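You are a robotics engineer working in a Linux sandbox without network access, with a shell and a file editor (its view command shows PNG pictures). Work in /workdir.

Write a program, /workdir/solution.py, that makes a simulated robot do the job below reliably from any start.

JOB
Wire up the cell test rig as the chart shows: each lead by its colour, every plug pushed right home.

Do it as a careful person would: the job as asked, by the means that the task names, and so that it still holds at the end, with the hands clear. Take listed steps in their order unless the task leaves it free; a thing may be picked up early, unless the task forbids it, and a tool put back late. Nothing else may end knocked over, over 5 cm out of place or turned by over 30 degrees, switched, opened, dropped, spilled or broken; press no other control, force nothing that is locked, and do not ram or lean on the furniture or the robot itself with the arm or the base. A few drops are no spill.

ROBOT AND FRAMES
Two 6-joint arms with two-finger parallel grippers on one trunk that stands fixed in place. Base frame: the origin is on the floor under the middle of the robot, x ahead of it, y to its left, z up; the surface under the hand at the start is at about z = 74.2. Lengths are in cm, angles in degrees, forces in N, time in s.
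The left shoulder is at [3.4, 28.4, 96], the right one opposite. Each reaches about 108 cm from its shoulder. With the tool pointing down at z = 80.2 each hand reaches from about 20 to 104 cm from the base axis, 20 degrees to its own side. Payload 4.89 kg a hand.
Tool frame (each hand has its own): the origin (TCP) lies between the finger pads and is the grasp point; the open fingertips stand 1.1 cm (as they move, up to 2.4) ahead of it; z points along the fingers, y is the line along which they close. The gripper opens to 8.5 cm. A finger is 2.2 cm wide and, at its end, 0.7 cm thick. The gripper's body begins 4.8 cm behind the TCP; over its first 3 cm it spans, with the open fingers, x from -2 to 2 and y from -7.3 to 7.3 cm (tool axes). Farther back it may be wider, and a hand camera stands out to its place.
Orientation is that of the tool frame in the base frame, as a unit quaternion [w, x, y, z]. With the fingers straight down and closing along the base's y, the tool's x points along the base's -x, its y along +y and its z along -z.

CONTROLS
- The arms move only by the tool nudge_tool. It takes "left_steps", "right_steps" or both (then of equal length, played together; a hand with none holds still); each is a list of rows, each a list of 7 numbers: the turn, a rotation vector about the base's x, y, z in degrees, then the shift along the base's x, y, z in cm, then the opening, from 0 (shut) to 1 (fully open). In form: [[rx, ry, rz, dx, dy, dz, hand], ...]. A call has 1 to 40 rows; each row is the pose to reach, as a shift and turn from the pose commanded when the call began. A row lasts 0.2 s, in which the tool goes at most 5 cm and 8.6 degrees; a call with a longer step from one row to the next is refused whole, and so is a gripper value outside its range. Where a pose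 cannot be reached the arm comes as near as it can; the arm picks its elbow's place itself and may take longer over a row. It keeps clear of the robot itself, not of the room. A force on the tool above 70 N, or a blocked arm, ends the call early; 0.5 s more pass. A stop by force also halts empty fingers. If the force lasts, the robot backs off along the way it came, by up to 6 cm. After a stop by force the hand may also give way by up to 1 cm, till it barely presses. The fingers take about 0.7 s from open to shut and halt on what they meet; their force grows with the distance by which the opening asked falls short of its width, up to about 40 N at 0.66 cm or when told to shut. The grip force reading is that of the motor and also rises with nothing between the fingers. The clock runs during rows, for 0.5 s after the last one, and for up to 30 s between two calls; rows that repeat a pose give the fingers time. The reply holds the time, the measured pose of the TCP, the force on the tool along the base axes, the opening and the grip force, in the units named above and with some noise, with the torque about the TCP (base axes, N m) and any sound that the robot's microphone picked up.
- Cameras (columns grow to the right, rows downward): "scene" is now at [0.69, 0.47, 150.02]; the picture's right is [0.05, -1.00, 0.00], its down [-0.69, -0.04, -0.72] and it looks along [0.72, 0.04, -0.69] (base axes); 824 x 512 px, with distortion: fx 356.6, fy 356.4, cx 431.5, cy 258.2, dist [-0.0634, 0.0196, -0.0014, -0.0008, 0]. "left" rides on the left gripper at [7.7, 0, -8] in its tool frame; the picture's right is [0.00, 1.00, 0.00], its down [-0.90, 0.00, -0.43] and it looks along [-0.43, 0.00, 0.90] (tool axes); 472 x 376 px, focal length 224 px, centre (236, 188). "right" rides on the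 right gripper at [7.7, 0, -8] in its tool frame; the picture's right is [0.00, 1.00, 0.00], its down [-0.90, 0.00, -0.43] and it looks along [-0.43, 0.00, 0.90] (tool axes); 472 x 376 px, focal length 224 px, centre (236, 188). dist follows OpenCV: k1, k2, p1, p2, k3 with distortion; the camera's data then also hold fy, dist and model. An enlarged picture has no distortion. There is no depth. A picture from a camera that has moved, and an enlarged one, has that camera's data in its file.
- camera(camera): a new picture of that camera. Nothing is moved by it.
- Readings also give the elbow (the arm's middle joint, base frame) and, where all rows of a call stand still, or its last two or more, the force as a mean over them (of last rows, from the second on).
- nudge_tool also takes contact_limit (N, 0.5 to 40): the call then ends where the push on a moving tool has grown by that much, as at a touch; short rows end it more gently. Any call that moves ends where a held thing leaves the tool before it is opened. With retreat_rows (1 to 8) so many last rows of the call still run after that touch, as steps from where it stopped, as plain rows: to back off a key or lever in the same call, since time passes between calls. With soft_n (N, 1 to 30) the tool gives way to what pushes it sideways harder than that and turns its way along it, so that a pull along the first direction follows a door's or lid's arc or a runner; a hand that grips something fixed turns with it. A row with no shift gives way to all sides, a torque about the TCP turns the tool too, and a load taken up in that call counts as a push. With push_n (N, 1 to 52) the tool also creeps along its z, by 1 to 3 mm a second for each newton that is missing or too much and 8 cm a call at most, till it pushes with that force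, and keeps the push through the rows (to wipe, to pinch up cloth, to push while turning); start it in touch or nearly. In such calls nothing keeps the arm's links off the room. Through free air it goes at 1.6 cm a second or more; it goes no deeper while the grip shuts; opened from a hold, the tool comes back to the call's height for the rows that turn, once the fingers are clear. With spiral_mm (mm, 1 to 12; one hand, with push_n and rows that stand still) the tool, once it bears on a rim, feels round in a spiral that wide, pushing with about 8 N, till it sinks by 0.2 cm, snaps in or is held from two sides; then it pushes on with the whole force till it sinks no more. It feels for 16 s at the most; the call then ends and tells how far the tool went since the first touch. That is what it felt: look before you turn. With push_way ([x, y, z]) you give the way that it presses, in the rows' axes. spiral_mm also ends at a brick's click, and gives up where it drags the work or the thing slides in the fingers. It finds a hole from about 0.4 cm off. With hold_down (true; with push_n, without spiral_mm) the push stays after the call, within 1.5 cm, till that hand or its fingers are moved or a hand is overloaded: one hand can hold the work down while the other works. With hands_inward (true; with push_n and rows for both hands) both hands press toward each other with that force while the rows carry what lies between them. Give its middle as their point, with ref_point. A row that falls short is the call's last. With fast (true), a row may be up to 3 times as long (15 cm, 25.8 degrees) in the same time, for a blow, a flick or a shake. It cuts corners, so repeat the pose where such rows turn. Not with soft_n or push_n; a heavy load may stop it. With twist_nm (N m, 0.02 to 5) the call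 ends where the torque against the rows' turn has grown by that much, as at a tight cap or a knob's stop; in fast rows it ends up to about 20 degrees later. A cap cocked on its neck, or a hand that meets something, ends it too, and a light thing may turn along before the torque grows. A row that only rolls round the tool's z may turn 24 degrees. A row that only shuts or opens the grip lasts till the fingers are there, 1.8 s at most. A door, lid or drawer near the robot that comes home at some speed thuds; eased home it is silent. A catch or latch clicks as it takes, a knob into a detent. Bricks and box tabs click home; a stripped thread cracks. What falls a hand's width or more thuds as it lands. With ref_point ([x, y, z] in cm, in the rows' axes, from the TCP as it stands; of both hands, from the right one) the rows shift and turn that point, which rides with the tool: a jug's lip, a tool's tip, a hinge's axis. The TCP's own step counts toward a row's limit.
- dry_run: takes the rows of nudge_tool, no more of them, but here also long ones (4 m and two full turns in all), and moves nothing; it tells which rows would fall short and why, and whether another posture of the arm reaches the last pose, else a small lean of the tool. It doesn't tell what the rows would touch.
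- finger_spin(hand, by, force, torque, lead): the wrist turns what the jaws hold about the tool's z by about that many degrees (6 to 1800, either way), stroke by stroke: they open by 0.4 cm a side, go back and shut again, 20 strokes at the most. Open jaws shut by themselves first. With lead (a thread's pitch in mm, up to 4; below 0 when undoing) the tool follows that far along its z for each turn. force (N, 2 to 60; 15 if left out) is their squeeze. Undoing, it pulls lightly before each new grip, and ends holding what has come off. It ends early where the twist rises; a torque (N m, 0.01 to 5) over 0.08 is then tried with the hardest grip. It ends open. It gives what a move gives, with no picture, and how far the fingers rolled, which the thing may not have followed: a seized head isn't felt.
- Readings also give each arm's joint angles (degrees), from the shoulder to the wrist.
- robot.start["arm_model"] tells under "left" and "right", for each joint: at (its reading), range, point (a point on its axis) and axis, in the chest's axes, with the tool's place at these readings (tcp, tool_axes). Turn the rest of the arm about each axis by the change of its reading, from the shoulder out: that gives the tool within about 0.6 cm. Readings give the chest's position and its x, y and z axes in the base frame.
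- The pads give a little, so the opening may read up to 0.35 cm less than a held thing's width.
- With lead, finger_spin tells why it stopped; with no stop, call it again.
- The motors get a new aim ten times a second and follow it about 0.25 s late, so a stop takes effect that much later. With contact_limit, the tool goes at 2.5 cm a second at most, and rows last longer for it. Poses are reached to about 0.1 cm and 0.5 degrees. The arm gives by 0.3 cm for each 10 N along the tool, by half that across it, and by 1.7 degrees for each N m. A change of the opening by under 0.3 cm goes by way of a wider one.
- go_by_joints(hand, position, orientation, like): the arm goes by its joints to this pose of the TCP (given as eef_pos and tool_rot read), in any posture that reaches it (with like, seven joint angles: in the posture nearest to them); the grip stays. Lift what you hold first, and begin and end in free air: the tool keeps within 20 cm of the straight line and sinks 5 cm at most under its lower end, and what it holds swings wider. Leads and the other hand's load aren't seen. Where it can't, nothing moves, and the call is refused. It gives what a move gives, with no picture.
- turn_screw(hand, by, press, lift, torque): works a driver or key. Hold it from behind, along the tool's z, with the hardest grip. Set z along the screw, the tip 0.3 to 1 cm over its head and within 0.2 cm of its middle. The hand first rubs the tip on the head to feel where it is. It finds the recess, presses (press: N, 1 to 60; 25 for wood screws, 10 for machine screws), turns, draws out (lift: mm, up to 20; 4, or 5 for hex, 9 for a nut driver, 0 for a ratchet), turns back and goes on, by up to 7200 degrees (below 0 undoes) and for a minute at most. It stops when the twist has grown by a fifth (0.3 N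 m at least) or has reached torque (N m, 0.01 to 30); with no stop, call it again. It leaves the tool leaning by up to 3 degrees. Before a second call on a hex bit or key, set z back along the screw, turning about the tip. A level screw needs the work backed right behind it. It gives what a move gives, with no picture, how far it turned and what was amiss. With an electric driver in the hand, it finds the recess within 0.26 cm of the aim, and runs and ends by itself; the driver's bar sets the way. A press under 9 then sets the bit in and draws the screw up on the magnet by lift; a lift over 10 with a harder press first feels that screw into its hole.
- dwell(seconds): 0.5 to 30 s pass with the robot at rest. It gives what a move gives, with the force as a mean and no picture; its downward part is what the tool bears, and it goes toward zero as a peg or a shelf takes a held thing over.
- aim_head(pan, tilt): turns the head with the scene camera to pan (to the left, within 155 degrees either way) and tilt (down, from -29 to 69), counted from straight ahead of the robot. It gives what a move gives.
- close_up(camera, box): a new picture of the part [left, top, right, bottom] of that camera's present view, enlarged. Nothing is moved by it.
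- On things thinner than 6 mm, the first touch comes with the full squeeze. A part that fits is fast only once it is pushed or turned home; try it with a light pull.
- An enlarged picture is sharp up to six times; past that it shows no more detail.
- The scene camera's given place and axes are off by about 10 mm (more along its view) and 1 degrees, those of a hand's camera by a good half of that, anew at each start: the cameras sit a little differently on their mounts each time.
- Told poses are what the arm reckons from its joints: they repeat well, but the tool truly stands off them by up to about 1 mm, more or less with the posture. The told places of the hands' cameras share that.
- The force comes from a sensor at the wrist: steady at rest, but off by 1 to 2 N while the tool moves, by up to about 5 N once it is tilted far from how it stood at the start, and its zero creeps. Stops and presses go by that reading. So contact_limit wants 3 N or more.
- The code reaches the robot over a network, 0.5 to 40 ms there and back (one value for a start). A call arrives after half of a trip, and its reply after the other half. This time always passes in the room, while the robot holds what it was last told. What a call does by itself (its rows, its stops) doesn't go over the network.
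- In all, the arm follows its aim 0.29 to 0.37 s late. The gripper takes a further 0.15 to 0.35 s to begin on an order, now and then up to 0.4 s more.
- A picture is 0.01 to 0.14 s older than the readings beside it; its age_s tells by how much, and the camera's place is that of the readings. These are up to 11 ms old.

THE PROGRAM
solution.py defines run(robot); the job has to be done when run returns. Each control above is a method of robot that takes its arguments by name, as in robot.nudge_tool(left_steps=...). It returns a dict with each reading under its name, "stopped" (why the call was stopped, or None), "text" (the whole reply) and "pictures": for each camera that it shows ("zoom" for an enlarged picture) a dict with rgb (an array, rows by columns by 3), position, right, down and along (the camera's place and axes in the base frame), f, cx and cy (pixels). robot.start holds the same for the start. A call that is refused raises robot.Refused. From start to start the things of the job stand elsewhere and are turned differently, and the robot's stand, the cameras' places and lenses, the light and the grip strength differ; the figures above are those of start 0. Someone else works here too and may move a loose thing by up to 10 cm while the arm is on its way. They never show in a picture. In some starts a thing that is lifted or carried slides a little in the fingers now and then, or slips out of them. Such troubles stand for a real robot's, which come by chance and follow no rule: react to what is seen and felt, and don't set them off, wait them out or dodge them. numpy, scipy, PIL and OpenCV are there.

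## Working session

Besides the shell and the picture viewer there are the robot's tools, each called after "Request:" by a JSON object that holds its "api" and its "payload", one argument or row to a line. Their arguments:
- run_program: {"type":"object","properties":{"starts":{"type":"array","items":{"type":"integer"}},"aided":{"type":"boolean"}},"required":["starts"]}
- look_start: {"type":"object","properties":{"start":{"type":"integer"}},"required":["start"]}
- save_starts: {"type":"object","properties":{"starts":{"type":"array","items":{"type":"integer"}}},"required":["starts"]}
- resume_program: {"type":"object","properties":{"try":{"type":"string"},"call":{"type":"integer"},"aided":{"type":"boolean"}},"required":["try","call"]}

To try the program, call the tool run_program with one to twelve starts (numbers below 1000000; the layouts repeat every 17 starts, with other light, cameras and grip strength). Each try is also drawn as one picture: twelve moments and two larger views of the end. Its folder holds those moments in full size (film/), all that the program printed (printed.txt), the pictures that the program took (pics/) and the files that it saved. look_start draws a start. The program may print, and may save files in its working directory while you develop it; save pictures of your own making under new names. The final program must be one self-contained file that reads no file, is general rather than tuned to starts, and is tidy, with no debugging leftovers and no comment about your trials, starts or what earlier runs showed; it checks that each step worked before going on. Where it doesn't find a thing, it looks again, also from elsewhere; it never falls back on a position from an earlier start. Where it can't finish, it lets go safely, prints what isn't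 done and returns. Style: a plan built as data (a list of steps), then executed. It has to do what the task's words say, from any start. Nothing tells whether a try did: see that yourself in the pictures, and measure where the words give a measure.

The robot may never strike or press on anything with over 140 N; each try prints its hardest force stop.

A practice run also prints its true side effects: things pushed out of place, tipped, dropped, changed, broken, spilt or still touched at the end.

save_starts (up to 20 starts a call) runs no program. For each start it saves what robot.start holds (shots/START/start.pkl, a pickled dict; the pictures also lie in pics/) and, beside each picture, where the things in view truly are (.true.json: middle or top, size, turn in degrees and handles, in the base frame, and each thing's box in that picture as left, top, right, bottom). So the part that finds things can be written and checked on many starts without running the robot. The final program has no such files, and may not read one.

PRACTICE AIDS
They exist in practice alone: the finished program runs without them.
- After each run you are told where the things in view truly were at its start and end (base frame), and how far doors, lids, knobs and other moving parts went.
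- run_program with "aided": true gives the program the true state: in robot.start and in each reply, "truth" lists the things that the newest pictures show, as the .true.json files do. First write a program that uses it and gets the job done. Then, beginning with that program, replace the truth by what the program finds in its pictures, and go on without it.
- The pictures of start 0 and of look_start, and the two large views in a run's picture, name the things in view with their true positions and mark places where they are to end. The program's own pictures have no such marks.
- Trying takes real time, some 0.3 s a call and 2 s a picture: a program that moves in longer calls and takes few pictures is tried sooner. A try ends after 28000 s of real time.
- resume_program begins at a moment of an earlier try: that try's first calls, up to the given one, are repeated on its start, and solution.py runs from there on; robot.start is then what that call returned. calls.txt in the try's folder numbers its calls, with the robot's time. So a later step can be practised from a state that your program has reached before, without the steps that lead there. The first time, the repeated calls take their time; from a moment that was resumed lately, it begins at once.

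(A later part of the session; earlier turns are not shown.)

```bash
cd /workdir && ls && wc -l src/*.py && cat build.sh
```

```text
bench.py
build.sh
cal_test.py
devlib.py
ed.py
last.sh
layouts.py
mont.py
pics
rl.py
runs
shots
solution.py
src
start0
t1.py
t2.py
t3.py
t_fit.py
t_scene.py
v
   510 src/a_vision.py
   427 src/a_vision_old.py
   779 src/b_robot.py
    85 src/dev.py
  1212 src/keep_009.py
  3013 total
#!/bin/bash
cd /workdir; cat src/a_vision.py src/b_robot.py > solution.py
for x in "$@"; do cat src/$x.py >> solution.py; done
python3 -c "import solution" && wc -l solution.py
```

```bash
cd /workdir && cat src/a_vision.py
```

```text
"""Wire up the cell test rig as its chart shows.

The head camera finds the rig, reads the chart and maps the loose leads. Both hand cameras
are calibrated on the sockets. A plan (a list of steps) is built from that map and executed:
each plug is measured from close by, picked up, measured again in the fingers, pushed home and
checked. When a step fails, a new plan is built from what is then seen.

Lengths are in cm, angles in degrees. A pose is a 4 x 4 matrix. The rig's frame has its origin
on the mat at the foot of the front panels, x into the panels and y to the left. A plug's frame
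has its origin in the middle of the body and x toward the pin.
"""
import functools
import itertools
from collections import Counter, namedtuple

import cv2
import numpy as np
from scipy.optimize import least_squares
from scipy.spatial.transform import Rotation

COLOURS = ("red", "green", "blue", "yellow", "black")
MAT_Z = 74.2

# The rig: its sockets from left to right, and the block that the instruments fill.
SOCKET_Y = np.array([23.0, 19, 12, 8, 4, 0, -7, -11, -18, -22])
SOCKET_IS_RED = np.array([0, 1, 1, 0, 0, 1, 1, 0, 1, 0], bool)
SOCKET_Z = 4.5
SOCKET_RADIUS = 0.85
SOCKETS = np.array([[0, y, SOCKET_Z] for y in SOCKET_Y])
RIG_HALF_WIDTH = 26.0
RIG_HEIGHT = 12.5
CHART_X = 15.0

# A plug: a six-sided body with the pin ahead of it and a tapered sleeve behind it.
BODY_HALF_LENGTH = 1.5
BODY_RADIUS = 0.72
PIN_LENGTH = 1.5
PIN_TIP = np.array([BODY_HALF_LENGTH + PIN_LENGTH, 0, 0])
SLEEVE_END = -2.7
REST_HEIGHT = 0.6


class Failed(Exception):
    """A step did not come out as it should."""


class Blocked(Failed):
    """The fingers cannot get at a plug where it lies."""


# ---------------------------------------------------------------------------------- geometry

def pose(position=(0, 0, 0), yaw=0.0, pitch=0.0, roll=0.0):
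    """The pose whose x axis heads along yaw and rises by pitch."""
    matrix = np.eye(4)
    matrix[:3, :3] = Rotation.from_euler("ZYX", [yaw, -pitch, roll], degrees=True).as_matrix()
    matrix[:3, 3] = position
    return matrix


def place(frame, points):
    """Points given in a frame, as seen from that frame's parent."""
    return np.asarray(points, float) @ frame[:3, :3].T + frame[:3, 3]


def within(frame, points):
    """Points given in a frame's parent, as seen from the frame."""
    return (np.asarray(points, float) - frame[:3, 3]) @ frame[:3, :3]


def yaw_of(frame):
    return np.degrees(np.arctan2(frame[1, 0], frame[0, 0]))


def pitch_of(frame):
    return np.degrees(np.arcsin(np.clip(frame[2, 0], -1, 1)))


def wrapped(angle):
    return (angle + 180) % 360 - 180


def distance(frame, other):
    return np.linalg.norm(frame[:3, 3] - other[:3, 3])


def raised(frame, height):
    return pose([0, 0, height]) @ frame


def at_height(frame, height):
    return raised(frame, height - frame[2, 3])


def lattice(xs, ys, zs):
    """All points with these coordinates; a single value leaves out its axis."""
    return np.stack(np.meshgrid(xs, ys, zs, indexing="ij"), -1).squeeze()


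def box(middle, half_sizes):
    """Points at the corners of a box and halfway between them."""
    return lattice(*[[-1, 0, 1]] * 3).reshape(-1, 3) * half_sizes + np.asarray(middle, float)


def ring(x, radius, corners):
    angles = np.arange(corners) * 2 * np.pi / corners
    return np.c_[np.full(corners, x), radius * np.cos(angles), radius * np.sin(angles)]


BODY = np.vstack([ring(BODY_HALF_LENGTH, BODY_RADIUS, 6), ring(-BODY_HALF_LENGTH, BODY_RADIUS, 6),
                  ring(-1.8, 0.45, 6)])
SLEEVE = np.vstack([ring(-1.8, 0.39, 16), ring(SLEEVE_END, 0.28, 16)])
CABLE_STUB = np.vstack([ring(SLEEVE_END, 0.22, 8), ring(-3.5, 0.22, 8)])


# ------------------------------------------------------------------------------------ vision

class View:
    """A picture with its camera, in the rig's frame.

    mount is the camera's turn and shift from its told place.
    """

    def __init__(self, picture, mount, rig):
        told = np.array([picture["right"], picture["down"], picture["along"]]).T
        self.axes = rig[:3, :3].T @ told @ Rotation.from_rotvec(mount[:3], degrees=True).as_matrix()
        self.eye = within(rig, picture["position"] + told @ mount[3:])
        self.focal = picture["f"]
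        self.centre = np.array([picture["cx"], picture["cy"]]) - 0.5
        self.picture = picture
        self.rgb = picture["rgb"]

    def project(self, points):
        local = (points - self.eye) @ self.axes
        return self.centre + self.focal * local[..., :2] / np.maximum(local[..., 2:], 1e-3)

    def rays(self, pixels):
        return np.c_[(pixels - self.centre) / self.focal, np.ones(len(pixels))] @ self.axes.T

    def scale(self, point):
        """Pixels per cm at this point."""
        return self.focal / ((point - self.eye) @ self.axes[:, 2])

    def sees(self, points):
        pixels = self.project(points)
        return np.all((pixels > 1) & (pixels < np.array(self.rgb.shape[1::-1]) - 2), -1)

    def rectify(self, points):
        """The picture's colours at a sheet of points."""
        return sample(self.rgb.astype(np.float32), self.project(points))


def sample(image, pixels):
    return cv2.remap(image, pixels.astype(np.float32), None, cv2.INTER_LINEAR,
                     borderMode=cv2.BORDER_REPLICATE)


def disc(radius):
    size = 2 * int(round(radius)) + 1
    return cv2.getStructuringElement(cv2.MORPH_ELLIPSE, (size, size))


def ramp(values, low, high):
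    return np.clip((values - low) / (high - low), 0, 1)


def colour_masks(rgb, scale):
    """For each colour, how surely each pixel shows a narrow thing of that colour (0 to 1).

    "black" takes in deep shadows. "cable" holds all colours, but of black only what is darker
    than any shadow.
    """
    logs = np.log(cv2.GaussianBlur(rgb.astype(np.float32), (0, 0), 0.8) + 6)
    tint = np.median((logs - logs.mean(2, keepdims=True))[::4, ::4], axis=(0, 1))
    red, green, blue = cv2.split(logs - tint)
    window = np.ones((2 * int(1.5 * scale) + 1,) * 2, np.uint8)

    def narrow(values):
        return cv2.morphologyEx(values, cv2.MORPH_TOPHAT, window)

    strengths = {"red": red - np.maximum(green, blue) - np.maximum(green - blue, 0),
                 "green": green - np.maximum(red, blue),
                 "blue": blue - np.maximum(red, green),
                 "yellow": 0.7 * (np.minimum(red, green) - blue - np.abs(red - green))}
    masks = {colour: ramp(narrow(np.maximum(strength, 0)), 0.14, 0.38)
             for colour, strength in strengths.items()}
    coloured = np.max(list(strengths.values()), axis=0)
    darkness = narrow(-np.maximum(np.maximum(red, green), blue))
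    masks["cable"] = np.max([*masks.values(), ramp(darkness, 1.0, 1.3)], axis=0)
    masks["black"] = ramp(darkness, 0.35, 0.75) * (1 - ramp(coloured, 0.15, 0.3))
    return masks


def peaks(values, floor, spacing, most):
    """Row and column of the highest values, each at least spacing from the others."""
    values, found = values.astype(np.float32), []
    while len(found) < most and values.max() > floor:
        row, column = np.unravel_index(values.argmax(), values.shape)
        found.append((row, column))
        cv2.circle(values, (int(column), int(row)), int(spacing), float(floor) - 1, -1)
    return np.array(found, int).reshape(-1, 2)


def find_rig(view):
    """The rig's rough pose in the view's frame, from the pattern of its red sockets, or None."""
    scale = -view.focal * view.axes[2, 2] / view.eye[2]
    red = (colour_masks(view.rgb, scale)["red"] > 0.6).astype(np.uint8)
    _, _, stats, centres = cv2.connectedComponentsWithStats(red)
    area = stats[:, cv2.CC_STAT_AREA] / scale ** 2
    rays = view.rays(centres[(area > 0.15) & (area < 4)])
    spots = view.eye + rays * (SOCKET_Z - view.eye[2]) / rays[:, 2:]
    offsets = SOCKET_Y[SOCKET_IS_RED]
    for left, right in itertools.permutations(spots, 2):
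        along = (left - right) / np.ptp(offsets)
        if along[1] < 0.7 or abs(np.linalg.norm(along) - 1) > 0.12:
            continue
        origin = right - offsets[-1] * along
        expected = origin + offsets[:, None] * along
        if np.linalg.norm(expected[:, None] - spots, axis=2).min(1).max() < 0.7:
            origin = view.eye + (origin - view.eye) / np.linalg.norm(along) - [0, 0, SOCKET_Z]
            return pose(origin, np.degrees(np.arctan2(-along[0], along[1])))
    return None


def read_chart(view):
    """The two sockets of each colour as the chart behind the rig shows them, or None."""
    step = 0.1
    sheet = lattice(CHART_X, np.arange(36, -36, -step), np.arange(50, 8, -step))
    masks = colour_masks(view.rectify(sheet.transpose(1, 0, 2)), 1 / step)
    ink = (sum(masks[colour] for colour in COLOURS) > 0.4).astype(np.uint8)
    ink = cv2.morphologyEx(ink, cv2.MORPH_CLOSE, disc(1))
    radii = np.hypot(*np.mgrid[-15:16, -15:16]) * step
    dot = (radii < 0.9).astype(np.float32)
    likeness = cv2.matchTemplate(ink.astype(np.float32), dot, cv2.TM_CCOEFF_NORMED)
    spots = peaks(likeness, 0.68, 2 / step, 30) + 15
    for first, last in itertools.permutations(spots, 2):
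        if last[1] - first[1] < 20 / step:
            continue
        line = np.interp(spots[:, 1], [first[1], last[1]], [first[0], last[0]], -99, -99)
        dots = sorted(spots[np.abs(spots[:, 0] - line) < 0.5 / step], key=lambda spot: spot[1])
        if len(dots) != len(SOCKETS):
            continue

        def colour_below(spot, near, far):
            patch = np.s_[spot[0] + int(near / step):spot[0] + int(far / step),
                          spot[1] - 2:spot[1] + 3]
            return max(COLOURS, key=lambda colour: masks[colour][patch].sum())

        is_red = [colour_below(spot, -0.7, -0.3) == "red" for spot in dots]
        lines = [colour_below(spot, 1.2, 4.0) for spot in dots]
        if np.array_equal(is_red, SOCKET_IS_RED) and set(Counter(lines).values()) == {2}:
            return {colour: [i for i, line in enumerate(lines) if line == colour]
                    for colour in COLOURS}
    return None


def find_socket(view, socket, search):
    """The pixel of a socket's middle, looked for within search of where it should be."""
    step, half = 0.04, 27
    steps = np.arange(-half - int(search / step), half + int(search / step) + 1) * step
    if not view.sees(SOCKETS[socket] + ring(0, 1.2, 4)).all():
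        return None
    image = view.rectify(SOCKETS[socket] + lattice(0, steps, steps))[..., 1]
    radii = np.hypot(*np.mgrid[-half:half + 1, -half:half + 1]) * step
    likeness = cv2.matchTemplate(image, (radii > SOCKET_RADIUS).astype(np.float32),
                                 cv2.TM_CCOEFF_NORMED)
    if likeness.max() < 0.7:
        return None
    middle = np.array(np.unravel_index(likeness.argmax(), likeness.shape), float) + half
    spokes = ring(1, 1, 48)
    reach = np.arange(0.6, 1.1, 0.01) / step
    for _ in range(2):
        profiles = sample(image, (middle + spokes[:, None, 1:] * reach[:, None])[..., ::-1])
        dark = profiles[:, :6].mean(1, keepdims=True)
        light = np.maximum(profiles[:, -6:].mean(1, keepdims=True), dark + 1)
        rim = reach[-1] - ramp(profiles, dark, light).sum(1) * (reach[1] - reach[0])
        circle = np.linalg.lstsq(spokes, rim, rcond=None)[0]
        middle += circle[1:]
    if np.std(rim - spokes @ circle) * step > 0.035:
        return None
    return view.project(SOCKETS[socket] + np.r_[0, steps[0] + middle * step])


def fit_mount(sightings, rig, mount, rig_doubt):
    """The camera mount and rig pose that explain sightings (picture, points, pixels) best."""
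    def moved(values):
        return rig @ pose(values[6:9], values[9])

    def misses(values):
        errors = []
        for picture, points, pixels in sightings:
            view = View(picture, values[:6], moved(values))
            errors.append((view.project(points) - pixels) / view.scale(points)[:, None])
        return np.concatenate(errors).ravel()

    fit = least_squares(lambda x: np.r_[misses(x) / 0.02, x[:6], x[6:] / rig_doubt],
                        np.r_[mount, np.zeros(4)], loss="soft_l1", f_scale=2)
    return fit.x[:6], moved(fit.x), np.median(np.abs(misses(fit.x)))


class Map:
    """The leads on a stretch of the table, as seen from above."""

    def __init__(self, views, x_range, y_range, step=0.1):
        self.step = step
        self.eye = views[0].eye
        self.points = lattice(np.arange(*x_range, step), np.arange(*y_range, step), REST_HEIGHT)
        self.corner = self.points[0, 0, :2]
        self.masks = dict.fromkeys((*COLOURS, "cable"), np.zeros(self.points.shape[:2], np.float32))
        in_sight = ~self._behind_rig()
        for view in views:
            seen = view.sees(self.points) & in_sight
            if not seen.any():
                continue
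            pixels, scale = view.project(self.points), view.scale(self.points[seen].mean(0))
            for colour, mask in colour_masks(view.rgb, scale).items():
                self.masks[colour] = np.maximum(self.masks[colour], sample(mask, pixels) * seen)

    def _behind_rig(self):
        x, y = self.points[..., 0], self.points[..., 1]
        share = np.clip(x / np.maximum(x - self.eye[0], 1e-3), 0, 1)
        at_panel = y + (self.eye[1] - y) * share
        return (x > -1) & (np.minimum(np.abs(y), np.abs(at_panel)) < RIG_HALF_WIDTH + 0.5)

    def pixels(self, points):
        return (np.asarray(points)[..., :2] - self.corner)[..., ::-1] / self.step

    def read(self, image, points):
        points = np.asarray(points)
        return sample(image, self.pixels(points).reshape(1, -1, 2)).reshape(points.shape[:-1])

    def trace(self, colour, plug, length):
        """Poses along a plug's cable, half a cm apart and heading toward the plug."""
        turns = np.arange(-24, 25, 4)
        feelers = np.array([place(pose(yaw=turn), lattice(-np.arange(0.3, 1.8, 0.15), 0, 0))
                            for turn in turns])
        path = [plug @ pose([SLEEVE_END, 0, 0])]
        while len(path) <= 2 * length:
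            scores = self.read(self.masks[colour], place(path[-1], feelers)).mean(1)
            if scores.max() < 0.25:
                break
            turn = turns[np.argmax(scores - 0.002 * np.abs(turns))]
            path.append(path[-1] @ pose(yaw=turn) @ pose([-0.5, 0, 0]))
        return path

    def clutter(self, plug, cable):
        """Where leads lie, leaving out one plug and a stretch of its cable."""
        own = np.zeros(self.points.shape[:2], np.uint8)
        for outline in self._shadow(plug):
            cv2.fillConvexPoly(own, np.round(outline).astype(np.int32), 1)
        spine = [place(plug, PIN_TIP)] + [point[:3, 3] for point in cable]
        cv2.polylines(own, [np.round(self.pixels(spine)).astype(np.int32)], False, 1,
                      int(0.5 / self.step))
        elsewhere = 1 - cv2.dilate(own, disc(0.2 / self.step))
        black_plugs = cv2.morphologyEx(self.masks["black"] * elsewhere, cv2.MORPH_OPEN,
                                       disc(0.5 / self.step))
        return np.maximum(self.masks["cable"] * elsewhere, black_plugs)

    def others(self, colour):
        """Where the leads of all other colours lie."""
        return np.max([self.masks[other] for other in COLOURS if other != colour], axis=0)

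    def area(self, image, frame, half_length, half_width):
        """How many square cm an image covers of a rectangle about a pose."""
        patch = lattice(np.linspace(-half_length, half_length, 25),
                        np.linspace(-half_width, half_width, 35), 0)
        return self.read(image, place(frame, patch)).mean() * 4 * half_length * half_width

    def _shadow(self, plug):
        """The outlines, in pixels, of the parts of a plug as this map shows them."""
        for part in (BODY, SLEEVE, CABLE_STUB):
            rays = place(plug, part) - self.eye
            pixels = self.pixels(self.eye + rays * (REST_HEIGHT - self.eye[2]) / rays[:, 2:])
            yield cv2.convexHull(pixels.astype(np.float32))[:, 0]

    def _match(self, mask, cell, yaw):
        """The best fit of a plug with this heading near a cell: its likeness and pose."""
        half, search = int(4.6 / self.step), int(1.6 / self.step)
        shape = np.zeros((2 * half + 1,) * 2, np.uint8)
        for outline in self._shadow(pose(self.points[tuple(cell)], yaw)):
            corners = np.round((outline - cell[::-1] + half) * 16).astype(np.int32)
            cv2.fillConvexPoly(shape, corners, 1, shift=4)
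        border = cv2.dilate(shape, disc(0.5 / self.step)) - shape
        core = cv2.erode(shape, disc(1))
        kernel = (core / core.sum() - border / border.sum()).astype(np.float32)
        size = 2 * (half + search) + 1
        patch = cv2.getRectSubPix(mask, (size, size), (float(cell[1]), float(cell[0])))
        scores = cv2.matchTemplate(patch, kernel, cv2.TM_CCORR)
        shift = np.array(np.unravel_index(scores.argmax(), scores.shape)) - search
        return scores.max(), pose(self.points[tuple(cell)] + np.r_[shift * self.step, 0], yaw)

    def _cable_behind(self, mask, plug):
        """From -1 to 1: how much more cable there is behind the plug than ahead of it."""
        fan = lattice([3.8, 4.3, 4.8], np.linspace(-1.2, 1.2, 25), 0)
        behind, ahead = (self.read(mask, place(plug, side * fan)).max(1).mean() for side in (-1, 1))
        return behind - ahead

    def find_plugs(self, colour):
        """The poses of the plugs of this colour that lie here, the surest first."""
        mask, found = self.masks[colour], []
        kernel = disc(0.6 / self.step).astype(np.float32)
        for cell in peaks(cv2.filter2D(mask, -1, kernel / kernel.sum()), 0.55, 2 / self.step, 8):
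            rough = [self._match(mask, cell, yaw) for yaw in range(0, 360, 12)]
            _, best = max(rough, key=lambda fit: fit[0] + 0.08 * self._cable_behind(mask, fit[1]))
            fine = [self._match(mask, cell, yaw_of(best) + turn) for turn in range(-6, 7, 3)]
            found.append(max(fine, key=lambda fit: fit[0]))
        found = [(likeness + 0.015 * len(self.trace(colour, plug, 6)), plug)
                 for likeness, plug in found if likeness > 0.45]
        plugs = []
        for _, plug in sorted(found, key=lambda fit: -fit[0]):
            if all(distance(plug, other) > 1.3 for other in plugs):
                plugs.append(plug)
        return plugs


def outline_of(view, plug):
    """Points on the outline of a plug (in its own frame), and the outline's normals there."""
    hulls = []
    for part in (BODY, SLEEVE, CABLE_STUB):
        pixels = view.project(place(plug, part)).astype(np.float32)
        order = cv2.convexHull(pixels, returnPoints=False).ravel()
        hulls.append((part[order], pixels[order]))
    scale, points, normals = view.scale(plug[:3, 3]), [], []
    for corners, pixels in hulls[:2]:
        sides, edges = np.roll(pixels, -1, 0) - pixels, np.roll(corners, -1, 0) - corners
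        lengths = np.linalg.norm(sides, axis=1)
        ends = np.cumsum(lengths)
        for run in np.arange(0.03 * scale, ends[-1], 0.06 * scale):
            i = min(np.searchsorted(ends, run), len(ends) - 1)
            share = 1 - (ends[i] - run) / lengths[i]
            pixel = tuple(map(float, pixels[i] + share * sides[i]))
            if all(other is pixels or cv2.pointPolygonTest(other, pixel, True) < -0.05 * scale
                   for _, other in hulls):
                points.append(corners[i] + share * edges[i])
                normals.append(np.array([sides[i, 1], -sides[i, 0]]) / lengths[i])
    return np.array(points), np.array(normals)


class Edges:
    """Finds the border of a plug of one colour in a view."""

    def __init__(self, view, colour, near):
        self.view = view
        self.scale = view.scale(near)
        self.own = colour_masks(view.rgb, self.scale)[colour]
        self.light = cv2.GaussianBlur(view.rgb.astype(np.float32), (0, 0), 0.9).min(2)

    def strength(self, pixels, normals):
        """How much each pixel looks like the plug's border, which is sharper than a shadow's."""
        deep, inner, outer, far = (sample(self.light, pixels + offset * normals)
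                                   for offset in (-4.5, -1.5, 1.5, 4.5))
        own_inner, own_outer = (sample(self.own, pixels + offset * normals) for offset in (-3, 3))
        step = outer - inner - np.maximum(np.minimum(inner - deep, far - outer), 0)
        return np.maximum(step, 0) / (far + 15) * (0.2 + 0.8 * own_inner) * (1 - 0.3 * own_outer)

    def snap(self, pixels, normals, reach):
        """The border nearest to each pixel along its normal, and whether there is one."""
        offsets = np.arange(-reach * self.scale, reach * self.scale, 0.25)
        strength = self.strength(pixels[:, None] + offsets[:, None] * normals[:, None],
                                 normals[:, None])
        best = (strength * (1 - 0.3 * (offsets / offsets[0]) ** 2)).argmax(1)
        found = (strength.max(1) > 0.06) & (best > 0) & (best < len(offsets) - 1)
        return pixels + offsets[best, None] * normals, found


def fit_plug(edge_views, guess, doubt, visible=None):
    """Fit the plug's outline to the views.

    doubt tells how far the guess may be off: along, across, up, and in yaw, pitch and roll.
    visible picks the outline points to go by. Gives the pose and the share of the outline found.
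    """
    upright = pose(guess[:3, 3], yaw_of(guess), pitch_of(guess))
    rolled = np.linalg.inv(upright) @ guess

    def moved(values):
        return upright @ pose(values[:3], *values[3:]) @ rolled

    def misses(values, matches):
        plug = moved(values)
        return np.concatenate([
            np.sum((edges.view.project(place(plug, points)) - border) * normals, 1) / edges.scale
            for edges, points, normals, border in matches])

    values = np.zeros(6)
    for reach in (0.35, 0.25, 0.15, 0.1, 0.1):
        matches, total = [], 0
        for edges in edge_views:
            points, normals = outline_of(edges.view, moved(values))
            if visible:
                chosen = visible(place(rolled, points))
                points, normals = points[chosen], normals[chosen]
            pixels = edges.view.project(place(moved(values), points))
            border, found = edges.snap(pixels, normals, reach)
            matches.append((edges, points[found], normals[found], border[found]))
            total += len(points)
        for _ in range(3):
            weights = 1 / np.sqrt(1 + (misses(values, matches) / (0.25 * reach)) ** 2) / 0.04
            values = least_squares(lambda x: np.r_[weights * misses(x, matches), x / doubt],
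                                   values, x_scale=doubt, max_nfev=3).x
    return moved(values), np.sum(np.abs(misses(values, matches)) < 0.04) / total


def best_fit(edge_views, guesses, doubt, visible=None):
    """The first good fit from one of the guesses, or else the best of them all."""
    fits = []
    for guess in guesses:
        fits.append(fit_plug(edge_views, guess, np.array(doubt), visible))
        if fits[-1][1] > 0.8:
            break
    return max(fits, key=lambda fit: fit[1])
```

```bash
cd /workdir && sed -n 1,420p src/b_robot.py
```

```text
# ------------------------------------------------------------------------- cameras and hands

# A hand's frame is its tool frame turned over: x away from its camera and z up the fingers.
TURN_OVER = np.diag([-1.0, 1, -1, 1])
FINGERTIP = np.array([0, 0, -2.38])
FINGER_HALF_WIDTH = 1.1
FINGER_THICKNESS = 0.7
HAND_CAMERA = np.array([-7.7, 0, 8])
HAND_SHAPE = np.vstack([box([0, 0, 0], [1.1, 2.2, 2.4]), box([0, 0, 3], [1.8, 4.5, 1]),
                        box([0, 0, 6.5], [2, 7, 2]), box([0, 0, 12], [4, 4, 4]),
                        box(HAND_CAMERA, [2.5, 2.5, 2.5])])
FULL_OPENING = 8.5
STIFFNESS = 32.0
AHEAD, DOWN = np.array([1.0, 0, 0]), np.array([0, 0, -1.0])
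TRAVEL_HEIGHT = 17.0
PARK = np.array([34.0, 45, 102])


class Camera:
    """One camera, with its own idea of how it sits on its mount and where the rig stands."""

    def __init__(self, robot, name):
        self.robot, self.name = robot, name
        self.mount = np.zeros(6)
        self.rig = pose([0, 0, MAT_Z])
        self.whole = robot.start["pictures"][name]
        self.sightings = []

    def look(self, points=None):
        """A new view: all that the camera sees, or enlarged so that the points fill it."""
        if points is None:
            self.whole = self.robot.camera(camera=self.name)["pictures"][self.name]
            return View(self.whole, self.mount, self.rig)
        pixels = View(self.whole, self.mount, self.rig).project(np.asarray(points, float))
        size = np.array(self.whole["rgb"].shape[1::-1])
        frame = np.r_[np.clip(pixels.min(0), 0, size - 40), np.clip(pixels.max(0), 40, size)]
        reply = self.robot.close_up(camera=self.name, box=frame.astype(int).tolist())
        return View(reply["pictures"]["zoom"], self.mount, self.rig)

    def calibrate(self, picture, rig, rig_doubt):
        """Add the sockets of a picture, sought about this rig pose. Tells whether they fit."""
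        view = View(picture, self.mount, rig)
        pixels = [find_socket(view, socket, 1.3) for socket in range(len(SOCKETS))]
        found = [socket for socket, pixel in enumerate(pixels) if pixel is not None]
        if len(found) < 3:
            return False
        sightings = self.sightings + [(picture, SOCKETS[found], [pixels[i] for i in found])]
        mount, rig, error = fit_mount(sightings, self.rig, self.mount, rig_doubt)
        if error < 0.05:
            self.sightings, self.mount, self.rig = sightings, mount, rig
        return error < 0.05


class Hand:
    """One arm with its gripper and camera. Its poses are given in the rig's frame."""

    def __init__(self, robot, side):
        self.robot, self.side = robot, side
        self.sign = 1 if side == "left" else -1
        self.shoulder = np.array(robot.start["arm_model"][side]["point"][0])
        self.camera = Camera(robot, side)
        self.reply = robot.start
        self.opening = FULL_OPENING

    @property
    def in_base(self):
        frame = pose(self.reply[f"{self.side}_eef_pos"])
        frame[:3, :3] = Rotation.from_quat(np.roll(self.reply[f"{self.side}_tool_rot"], -1)).as_matrix()
        return frame @ TURN_OVER

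    @property
    def pose(self):
        return np.linalg.inv(self.camera.rig) @ self.in_base

    @property
    def width(self):
        return self.reply[f"{self.side}_width"]

    @property
    def force(self):
        return np.array(self.reply[f"{self.side}_force"])

    def command(self, rows, **options):
        """Play rows of turn and shift with the present opening. Tells whether they were stopped."""
        before = self.in_base
        steps = [[*map(float, row), self.opening / FULL_OPENING] for row in rows]
        self.reply = self.robot.nudge_tool(**{f"{self.side}_steps": steps}, **options)
        motion, whole = self.in_base @ np.linalg.inv(before), self.camera.whole
        axes = {axis: motion[:3, :3] @ whole[axis] for axis in ("right", "down", "along")}
        self.camera.whole = dict(whole, position=place(motion, whole["position"]), **axes)
        return bool(self.reply["stopped"])

    def _coordinates(self, frame):
        """Position, yaw, pitch and roll in the base frame, the yaw within the wrist's range."""
        yaw, pitch, roll = Rotation.from_matrix(frame[:3, :3]).as_euler("ZYX", degrees=True)
        x, y, _ = frame[:3, 3] - self.shoulder
        middle = np.degrees(np.arctan2(y, x)) + 12 * self.sign
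        return np.r_[frame[:3, 3], middle + wrapped(yaw - middle), -pitch, roll]

    def _path(self, goals, stride, swing):
        """Base frame poses from the hand through the goals, at most stride and swing apart."""
        path = [self._coordinates(self.in_base)]
        for goal in goals:
            end = self._coordinates(self.camera.rig @ goal)
            shift, turn = np.linalg.norm((end - path[-1]).reshape(2, 3), axis=1)
            path.extend(np.linspace(path[-1], end, int(max(shift / stride, turn / swing)) + 2)[1:])
        return [pose(point[:3], *point[3:]) for point in path]

    @staticmethod
    def _rows(path):
        start = path[0]
        return [np.r_[Rotation.from_matrix(goal[:3, :3] @ start[:3, :3].T).as_rotvec(degrees=True),
                      goal[:3, 3] - start[:3, 3]] for goal in path[1:]]

    def reaches(self, *goals):
        steps = [[*map(float, row), 0.3] for row in self._rows(self._path(goals, 40, 60))]
        return "fall short" not in self.robot.dry_run(**{f"{self.side}_steps": steps})["text"]

    def move(self, *goals, stride=4.5, opening=None):
        """Go through the goals, in free air."""
        self.opening = self.opening if opening is None else opening
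        path = self._path(goals, stride, 7)
        for first in range(0, len(path) - 1, 22):
            rows = self._rows(path[first:first + 23])
            if self.command(rows + rows[-1:]):
                raise Failed(f"the {self.side} hand was stopped: {self.reply['stopped']}")
        if distance(self.pose, goals[-1]) > 1.0:
            raise Failed(f"the {self.side} hand fell short")

    def feel(self, goal, limit, stride=0.5):
        """Go slowly toward the goal. Tells whether something pushed back with limit newtons."""
        rows = self._rows(self._path([goal], max(stride, distance(self.pose, goal) / 35), 7))
        return self.command(rows + rows[-1:], contact_limit=limit)

    def bear(self, direction, newtons, unloaded):
        """Creep along a direction, or back, till the hand pushes that hard. Tells whether it does.

        unloaded is the force that the hand read in free air.
        """
        direction = self.camera.rig[:3, :3] @ direction
        for _ in range(6):
            missing = newtons + (self.force - unloaded) @ direction
            if abs(missing) < 1 + 0.1 * newtons:
                return True
            shift = np.r_[0, 0, 0, direction * np.clip(missing / STIFFNESS, -0.6, 0.5)]
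            self.command([shift / 2, shift, shift])
        return False

    def seek_hole(self):
        """Press toward the panels and feel round for a hole."""
        self.command(np.zeros((2, 6)), push_n=14, spiral_mm=5,
                     push_way=self.camera.rig[:3, 0].tolist())

    def grip(self, opening):
        self.opening = opening
        self.command(np.zeros((1, 6)))

    def travel(self, goal, opening=None):
        """Rise clear of the rig, cross over and come down to the goal."""
        ends = [at_height(end, max(end[2, 3], TRAVEL_HEIGHT)) for end in (self.pose, goal)]
        self.move(*ends, goal, opening=opening)

    def park(self):
        """Go out of the head camera's sight and the other hand's way."""
        spot = np.linalg.inv(self.camera.rig) @ pose(PARK * [1, self.sign, 1])
        if distance(self.pose, spot) > 3:
            self.travel(spot)

    def calibrate(self, rig):
        """Look at the sockets from several sides, to place this hand's camera and the rig."""
        camera = self.camera
        camera.rig = rig
        for x, y in ((-12, 0), (-18, 0), (-16, 5), (-16, -5)):
            self.travel(pose([x, y, TRAVEL_HEIGHT], pitch=25))
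            view = camera.look()
            found = find_rig(view)
            if found is not None and camera.calibrate(view.picture, rig @ found, 3.0):
                break
        else:
            raise Failed(f"the {self.side} camera does not see the rig")
        spots = [(-4, -2, 13, 0, 20), (-5, 0, 14, -40, 20), (-9, 5, 12, 0, 38), (-5, 8, 14, 40, 20),
                 (-3, 14, 19, 0, -5), (-4, 16, 13, 0, 20)]
        for x, y, z, yaw, pitch in spots:
            spot = pose([x, self.sign * y, z], self.sign * yaw, pitch)
            if self.reaches(spot):
                self.move(spot)
                camera.calibrate(camera.look().picture, camera.rig, 3.0)
        if len(camera.sightings) < 4:
            raise Failed(f"the {self.side} camera does not make out the sockets")


# ---------------------------------------------------------------------------- handling plugs

LEAN = 12.0
GRIP_X = -0.45
GRIP_Z = -0.35
GRIP_OPENING = 2.5
SLIDE_OPENING = 2.0
PLUG_WIDTHS = (1.0, 1.6)
CABLE_WIDTHS = (0.08, 0.8)
CARRY_HEIGHT = 9.5
SEATING_FORCE = 23
HOME_GAP = 0.14


def hand_for(plug, along=GRIP_X):
    """The pose of a hand that holds the plug that far along it, its camera over the cable."""
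    return plug @ pose([along, 0, GRIP_Z], pitch=LEAN) @ pose(-FINGERTIP)


def pinch_for(spot, turn):
    """The pose of an upright hand, turned by so much, that pinches a cable on the table."""
    return at_height(spot @ pose(yaw=turn), -FINGERTIP[2])


def seated(socket, gap=0.0):
    """The pose of a plug in line with a socket, that far from home."""
    return pose(SOCKETS[socket] - [BODY_HALF_LENGTH + gap, 0, 0])


def has_room(hand_pose, filled):
    """Whether a hand can come down to this pose, clear of the rig and the plugs in it."""
    x, y, z = place(hand_pose, HAND_SHAPE).T
    in_rig = (x > -0.5) & (np.abs(y) < RIG_HALF_WIDTH + 0.5) & (z < RIG_HEIGHT + 0.5)
    on_plug = [(x > -5) & (np.abs(y - SOCKET_Y[socket]) < 1.2) & (z < SOCKET_Z + 1.2)
               for socket in filled]
    return not np.any([in_rig, *on_plug])


def drawn_back(hand_pose, x):
    """A hand's pose, taken straight back from the rig until it is no nearer than x."""
    return pose([min(0, x - hand_pose[0, 3]), 0, 0]) @ hand_pose


def check_hold(hand, widths):
    if not widths[0] < hand.width < widths[1]:
        raise Failed(f"the fingers are {hand.width} cm apart, so they do not hold it properly")


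def look_down(hand, hand_pose, spot):
    """A view and a map of what lies round a spot, from high over a hand pose."""
    hand.travel(at_height(hand_pose, TRAVEL_HEIGHT), opening=GRIP_OPENING)
    view = hand.camera.look(place(spot, box([0, 0, 0], [6, 5, 0])))
    x, y, _ = spot[:3, 3]
    return view, Map([view], (x - 10, x + 10), (y - 10, y + 10))


def choose_landing(near, colour, plug, filled):
    """Where along a plug, and how far open, the fingers come down best, and what they meet."""
    clutter = near.clutter(plug, near.trace(colour, plug, 4))
    places = [(GRIP_X, GRIP_OPENING), (GRIP_X, SLIDE_OPENING), (4.5, 0.2)]
    places += [(along, SLIDE_OPENING if abs(along) < 3.1 else 1.3)
               for along in np.arange(-4.2, 4.3, 0.7)]
    options = []
    for along, opening in places:
        covered = near.area(clutter, plug @ pose([along, 0, 0]), FINGER_HALF_WIDTH + 0.2,
                            opening / 2 + FINGER_THICKNESS + 0.1)
        if along == GRIP_X or has_room(hand_for(plug, along), filled):
            effort = 0.06 * abs(along - GRIP_X) + 0.15 * (GRIP_OPENING - opening)
            options.append((covered + effort, along, opening, covered))
    return min(options)[1:]


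def land(hand, landing, opening):
    """Lower the open fingers until they barely touch the table."""
    hand.move(raised(landing, 5), opening=opening)
    hand.move(raised(landing, 2), stride=1.5)
    unloaded = hand.force
    if hand.feel(raised(landing, -0.25), 6) and hand.pose[2, 3] > landing[2, 3] + 0.35:
        raise Failed("the fingers came down on something")
    if (hand.force - unloaded)[2] > 1:
        hand.bear(DOWN, 0, unloaded)


def shut_and_lift(hand, widths):
    """Grip and lift, and make sure that something of the right width is held."""
    hand.grip(0)
    check_hold(hand, widths)
    hand.move(at_height(hand.pose, CARRY_HEIGHT), stride=1.5)
    check_hold(hand, widths)


def pick_up(hand, colour, expected, filled, wary):
    """Take a loose plug and lift it. Gives its pose in the hand."""
    high, near = look_down(hand, hand_for(expected), expected)
    seen = [plug for plug in near.find_plugs(colour) if distance(plug, expected) < 2.5
            and abs(wrapped(yaw_of(plug) - yaw_of(expected))) < 30]
    if not seen:
        raise Failed("the plug is not where it was seen")
    hand.move(raised(hand_for(seen[0]), 5.5))
    low = hand.camera.look(place(seen[0], box([0, 0, 0], [4, 2.5, 1])))
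    shifts = [[0, 0.4, 0], [0, -0.4, 0], [0.5, 0, 0], [-0.3, 0, 0.6]]
    plug, share = best_fit([Edges(view, colour, expected[:3, 3]) for view in (high, low)],
                           [seen[0], expected] + [seen[0] @ pose(shift) for shift in shifts],
                           [0.4, 0.3, 0.3, 4, 4, 8])
    if share < 0.42:
        raise Failed("the plug is not seen clearly")
    resting = pose([*plug[:2, 3], REST_HEIGHT], yaw_of(plug))
    along, opening, covered = choose_landing(near, colour, resting, filled)
    if covered > 0.4 and wary:
        raise Blocked("another lead lies too close to the plug")
    if plug[2, 3] > REST_HEIGHT + 0.35:
        resting = raised(pose(plug[:3, 3], yaw_of(plug), np.clip(pitch_of(plug), -15, 10)), -0.2)
    landing = hand_for(resting, along)
    land(hand, landing, opening)
    if along != GRIP_X:
        # Sliding along the plug pushes aside what lies across it.
        grasp = raised(hand_for(resting), hand.pose[2, 3] - landing[2, 3])
        hand.move(raised(hand.pose, 0.1), opening=SLIDE_OPENING)
        hand.feel(raised(grasp, 0.1), 15)
        hand.feel(grasp, 15)
    held = np.linalg.inv(hand.pose) @ plug
    shut_and_lift(hand, PLUG_WIDTHS)
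    return held


def pinch_cable(hand, colour, spot, turn):
    """Take a cable where it passes a spot, and lift it."""
    _, near = look_down(hand, pinch_for(spot, turn), spot)
    spot = max((spot @ pose([0, aside, 0]) for aside in np.arange(-1, 1.01, 0.1)),
               key=lambda spot: near.area(near.masks[colour], spot, 1, 0.25))
    if near.area(near.masks[colour], spot, 1, 0.25) < 0.3:
        raise Failed("the cable is not where it was seen")
    land(hand, pinch_for(spot, turn), 1.5)
    shut_and_lift(hand, CABLE_WIDTHS)


def lay_down(hand):
    """Lower what the hand holds onto the table, let go and rise."""
    lowest = place(hand.pose, box(FINGERTIP, [FINGER_HALF_WIDTH, 0, 0]))[:, 2].min()
    hand.feel(raised(hand.pose, 0.15 - lowest), 5)
    hand.grip(GRIP_OPENING)
    hand.move(raised(hand.pose, 4), stride=1.5)


def measure_held(hand, colour, held):
    """The pose of the plug in the hand as its camera shows it; it may have slid since held."""
    check_hold(hand, PLUG_WIDTHS)
    expected = hand.pose @ pose(held[:3, 3] * [1, 0, 1], 0, pitch_of(held))
    view = hand.camera.look(place(expected, box([0, 0, 0], [3.2, 1.5, 0.8])))
    roll = np.degrees(np.arccos(np.clip(hand.width / 2 / BODY_RADIUS, 0.9, 1)))
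    guesses = [expected @ pose([slide, 0, 0], pitch=pitch, roll=turn) for pitch in (0, 12, -12)
               for slide in (0, 0.5, -0.5, 1, -1) for turn in {roll, -roll}]
    plug, share = best_fit([Edges(view, colour, expected[:3, 3])], guesses,
                           [0.4, 0.05, 0.2, 1.5, 6, 8],
                           lambda points: np.abs(points[:, 1]) < hand.width / 2 - 0.1)
    if share < 0.55:
        raise Failed("the plug is not seen clearly in the fingers")
    held = np.linalg.inv(hand.pose) @ plug
    return pose(held[:3, 3], yaw_of(held), pitch_of(held))


def insert(hand, colour, socket, held):
    """Carry the held plug to its socket, push it home and let go."""
    def hand_at(gap):
        return seated(socket, gap) @ np.linalg.inv(held)

    def has_entered():
        return place(hand.pose @ held, PIN_TIP)[0] > 0.5

    hand.move(drawn_back(hand.pose, -7), at_height(hand_at(6), CARRY_HEIGHT),
              at_height(hand_at(4), CARRY_HEIGHT), stride=2)
    if hand.feel(hand_at(PIN_LENGTH + 1.5), 9):
        raise Failed("something is in the way before the socket")
    for _ in range(3):
        held = measure_held(hand, colour, held)
        fingers_ahead = place(hand_at(0), FINGERTIP + [FINGER_HALF_WIDTH, 0, 0])[0]
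        if fingers_ahead > -0.3 or not 6 < pitch_of(hand_at(0)) < 32:
            raise Failed("the plug has slid too far in the fingers")
        hand.move(hand_at(PIN_LENGTH + 0.5), stride=1)
        unloaded = hand.force
        hand.feel(hand_at(0.4), 7, stride=0.25)
        if not has_entered():
            hand.seek_hole()
        check_hold(hand, PLUG_WIDTHS)
        if has_entered():
            press_home(hand, unloaded)
            return
        hand.move(hand_at(PIN_LENGTH + 1.5), stride=1)
    raise Failed("the pin does not find the hole")


def press_home(hand, unloaded):
    """Push the plug that the hand holds in a socket, ease off, let go and rise."""
    hand.bear(AHEAD, SEATING_FORCE, unloaded)
    hand.bear(AHEAD, 7, unloaded)
    hand.grip(GRIP_OPENING)
    hand.move(pose([-0.8, 0, 3]) @ hand.pose, stride=1)


def measure_gap(hand, colour, socket):
    """How far the plug in a socket stands out from home; None if the socket is empty."""
    for yaw in (0, 25, -25):
        hand.travel(at_height(hand_for(seated(socket, 0.5) @ pose(yaw=yaw)), TRAVEL_HEIGHT),
                    opening=GRIP_OPENING)
        view = hand.camera.look(place(seated(socket, 1), box([0, 0, 0], [3.5, 2.5, 1])))
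        edges = Edges(view, colour, SOCKETS[socket])
        guesses = [seated(socket, gap) @ pose(roll=roll) for gap in (0, 0.5, 1) for roll in (0, 30)]
        plug, share = best_fit([edges], guesses, [0.4, 0.1, 0.04, 2, 1, 10],
                               lambda points: points[:, 0] < 0.3)
        body = view.project(place(plug, lattice([-1.2, -0.8, -0.4], [-0.3, 0.3], 0)))
        if share > 0.5 and sample(edges.own, body).mean() > 0.4:
            return -plug[0, 3] - BODY_HALF_LENGTH
        if find_socket(view, socket, 0.4) is not None:
            return None
    raise Failed(f"socket {socket + 1} is not seen clearly")


def see_home(hand, colour, socket):
    """Tells whether a socket holds its plug, pushing that again if it stands out."""
    for _ in range(3):
        gap = measure_gap(hand, colour, socket)
        if gap is None or gap < HOME_GAP:
            return gap is not None
        grasp = hand_for(seated(socket, gap), GRIP_X - 0.3)
        hand.move(raised(grasp, 2), stride=2)
        unloaded = hand.force
        hand.feel(grasp, 5)
```

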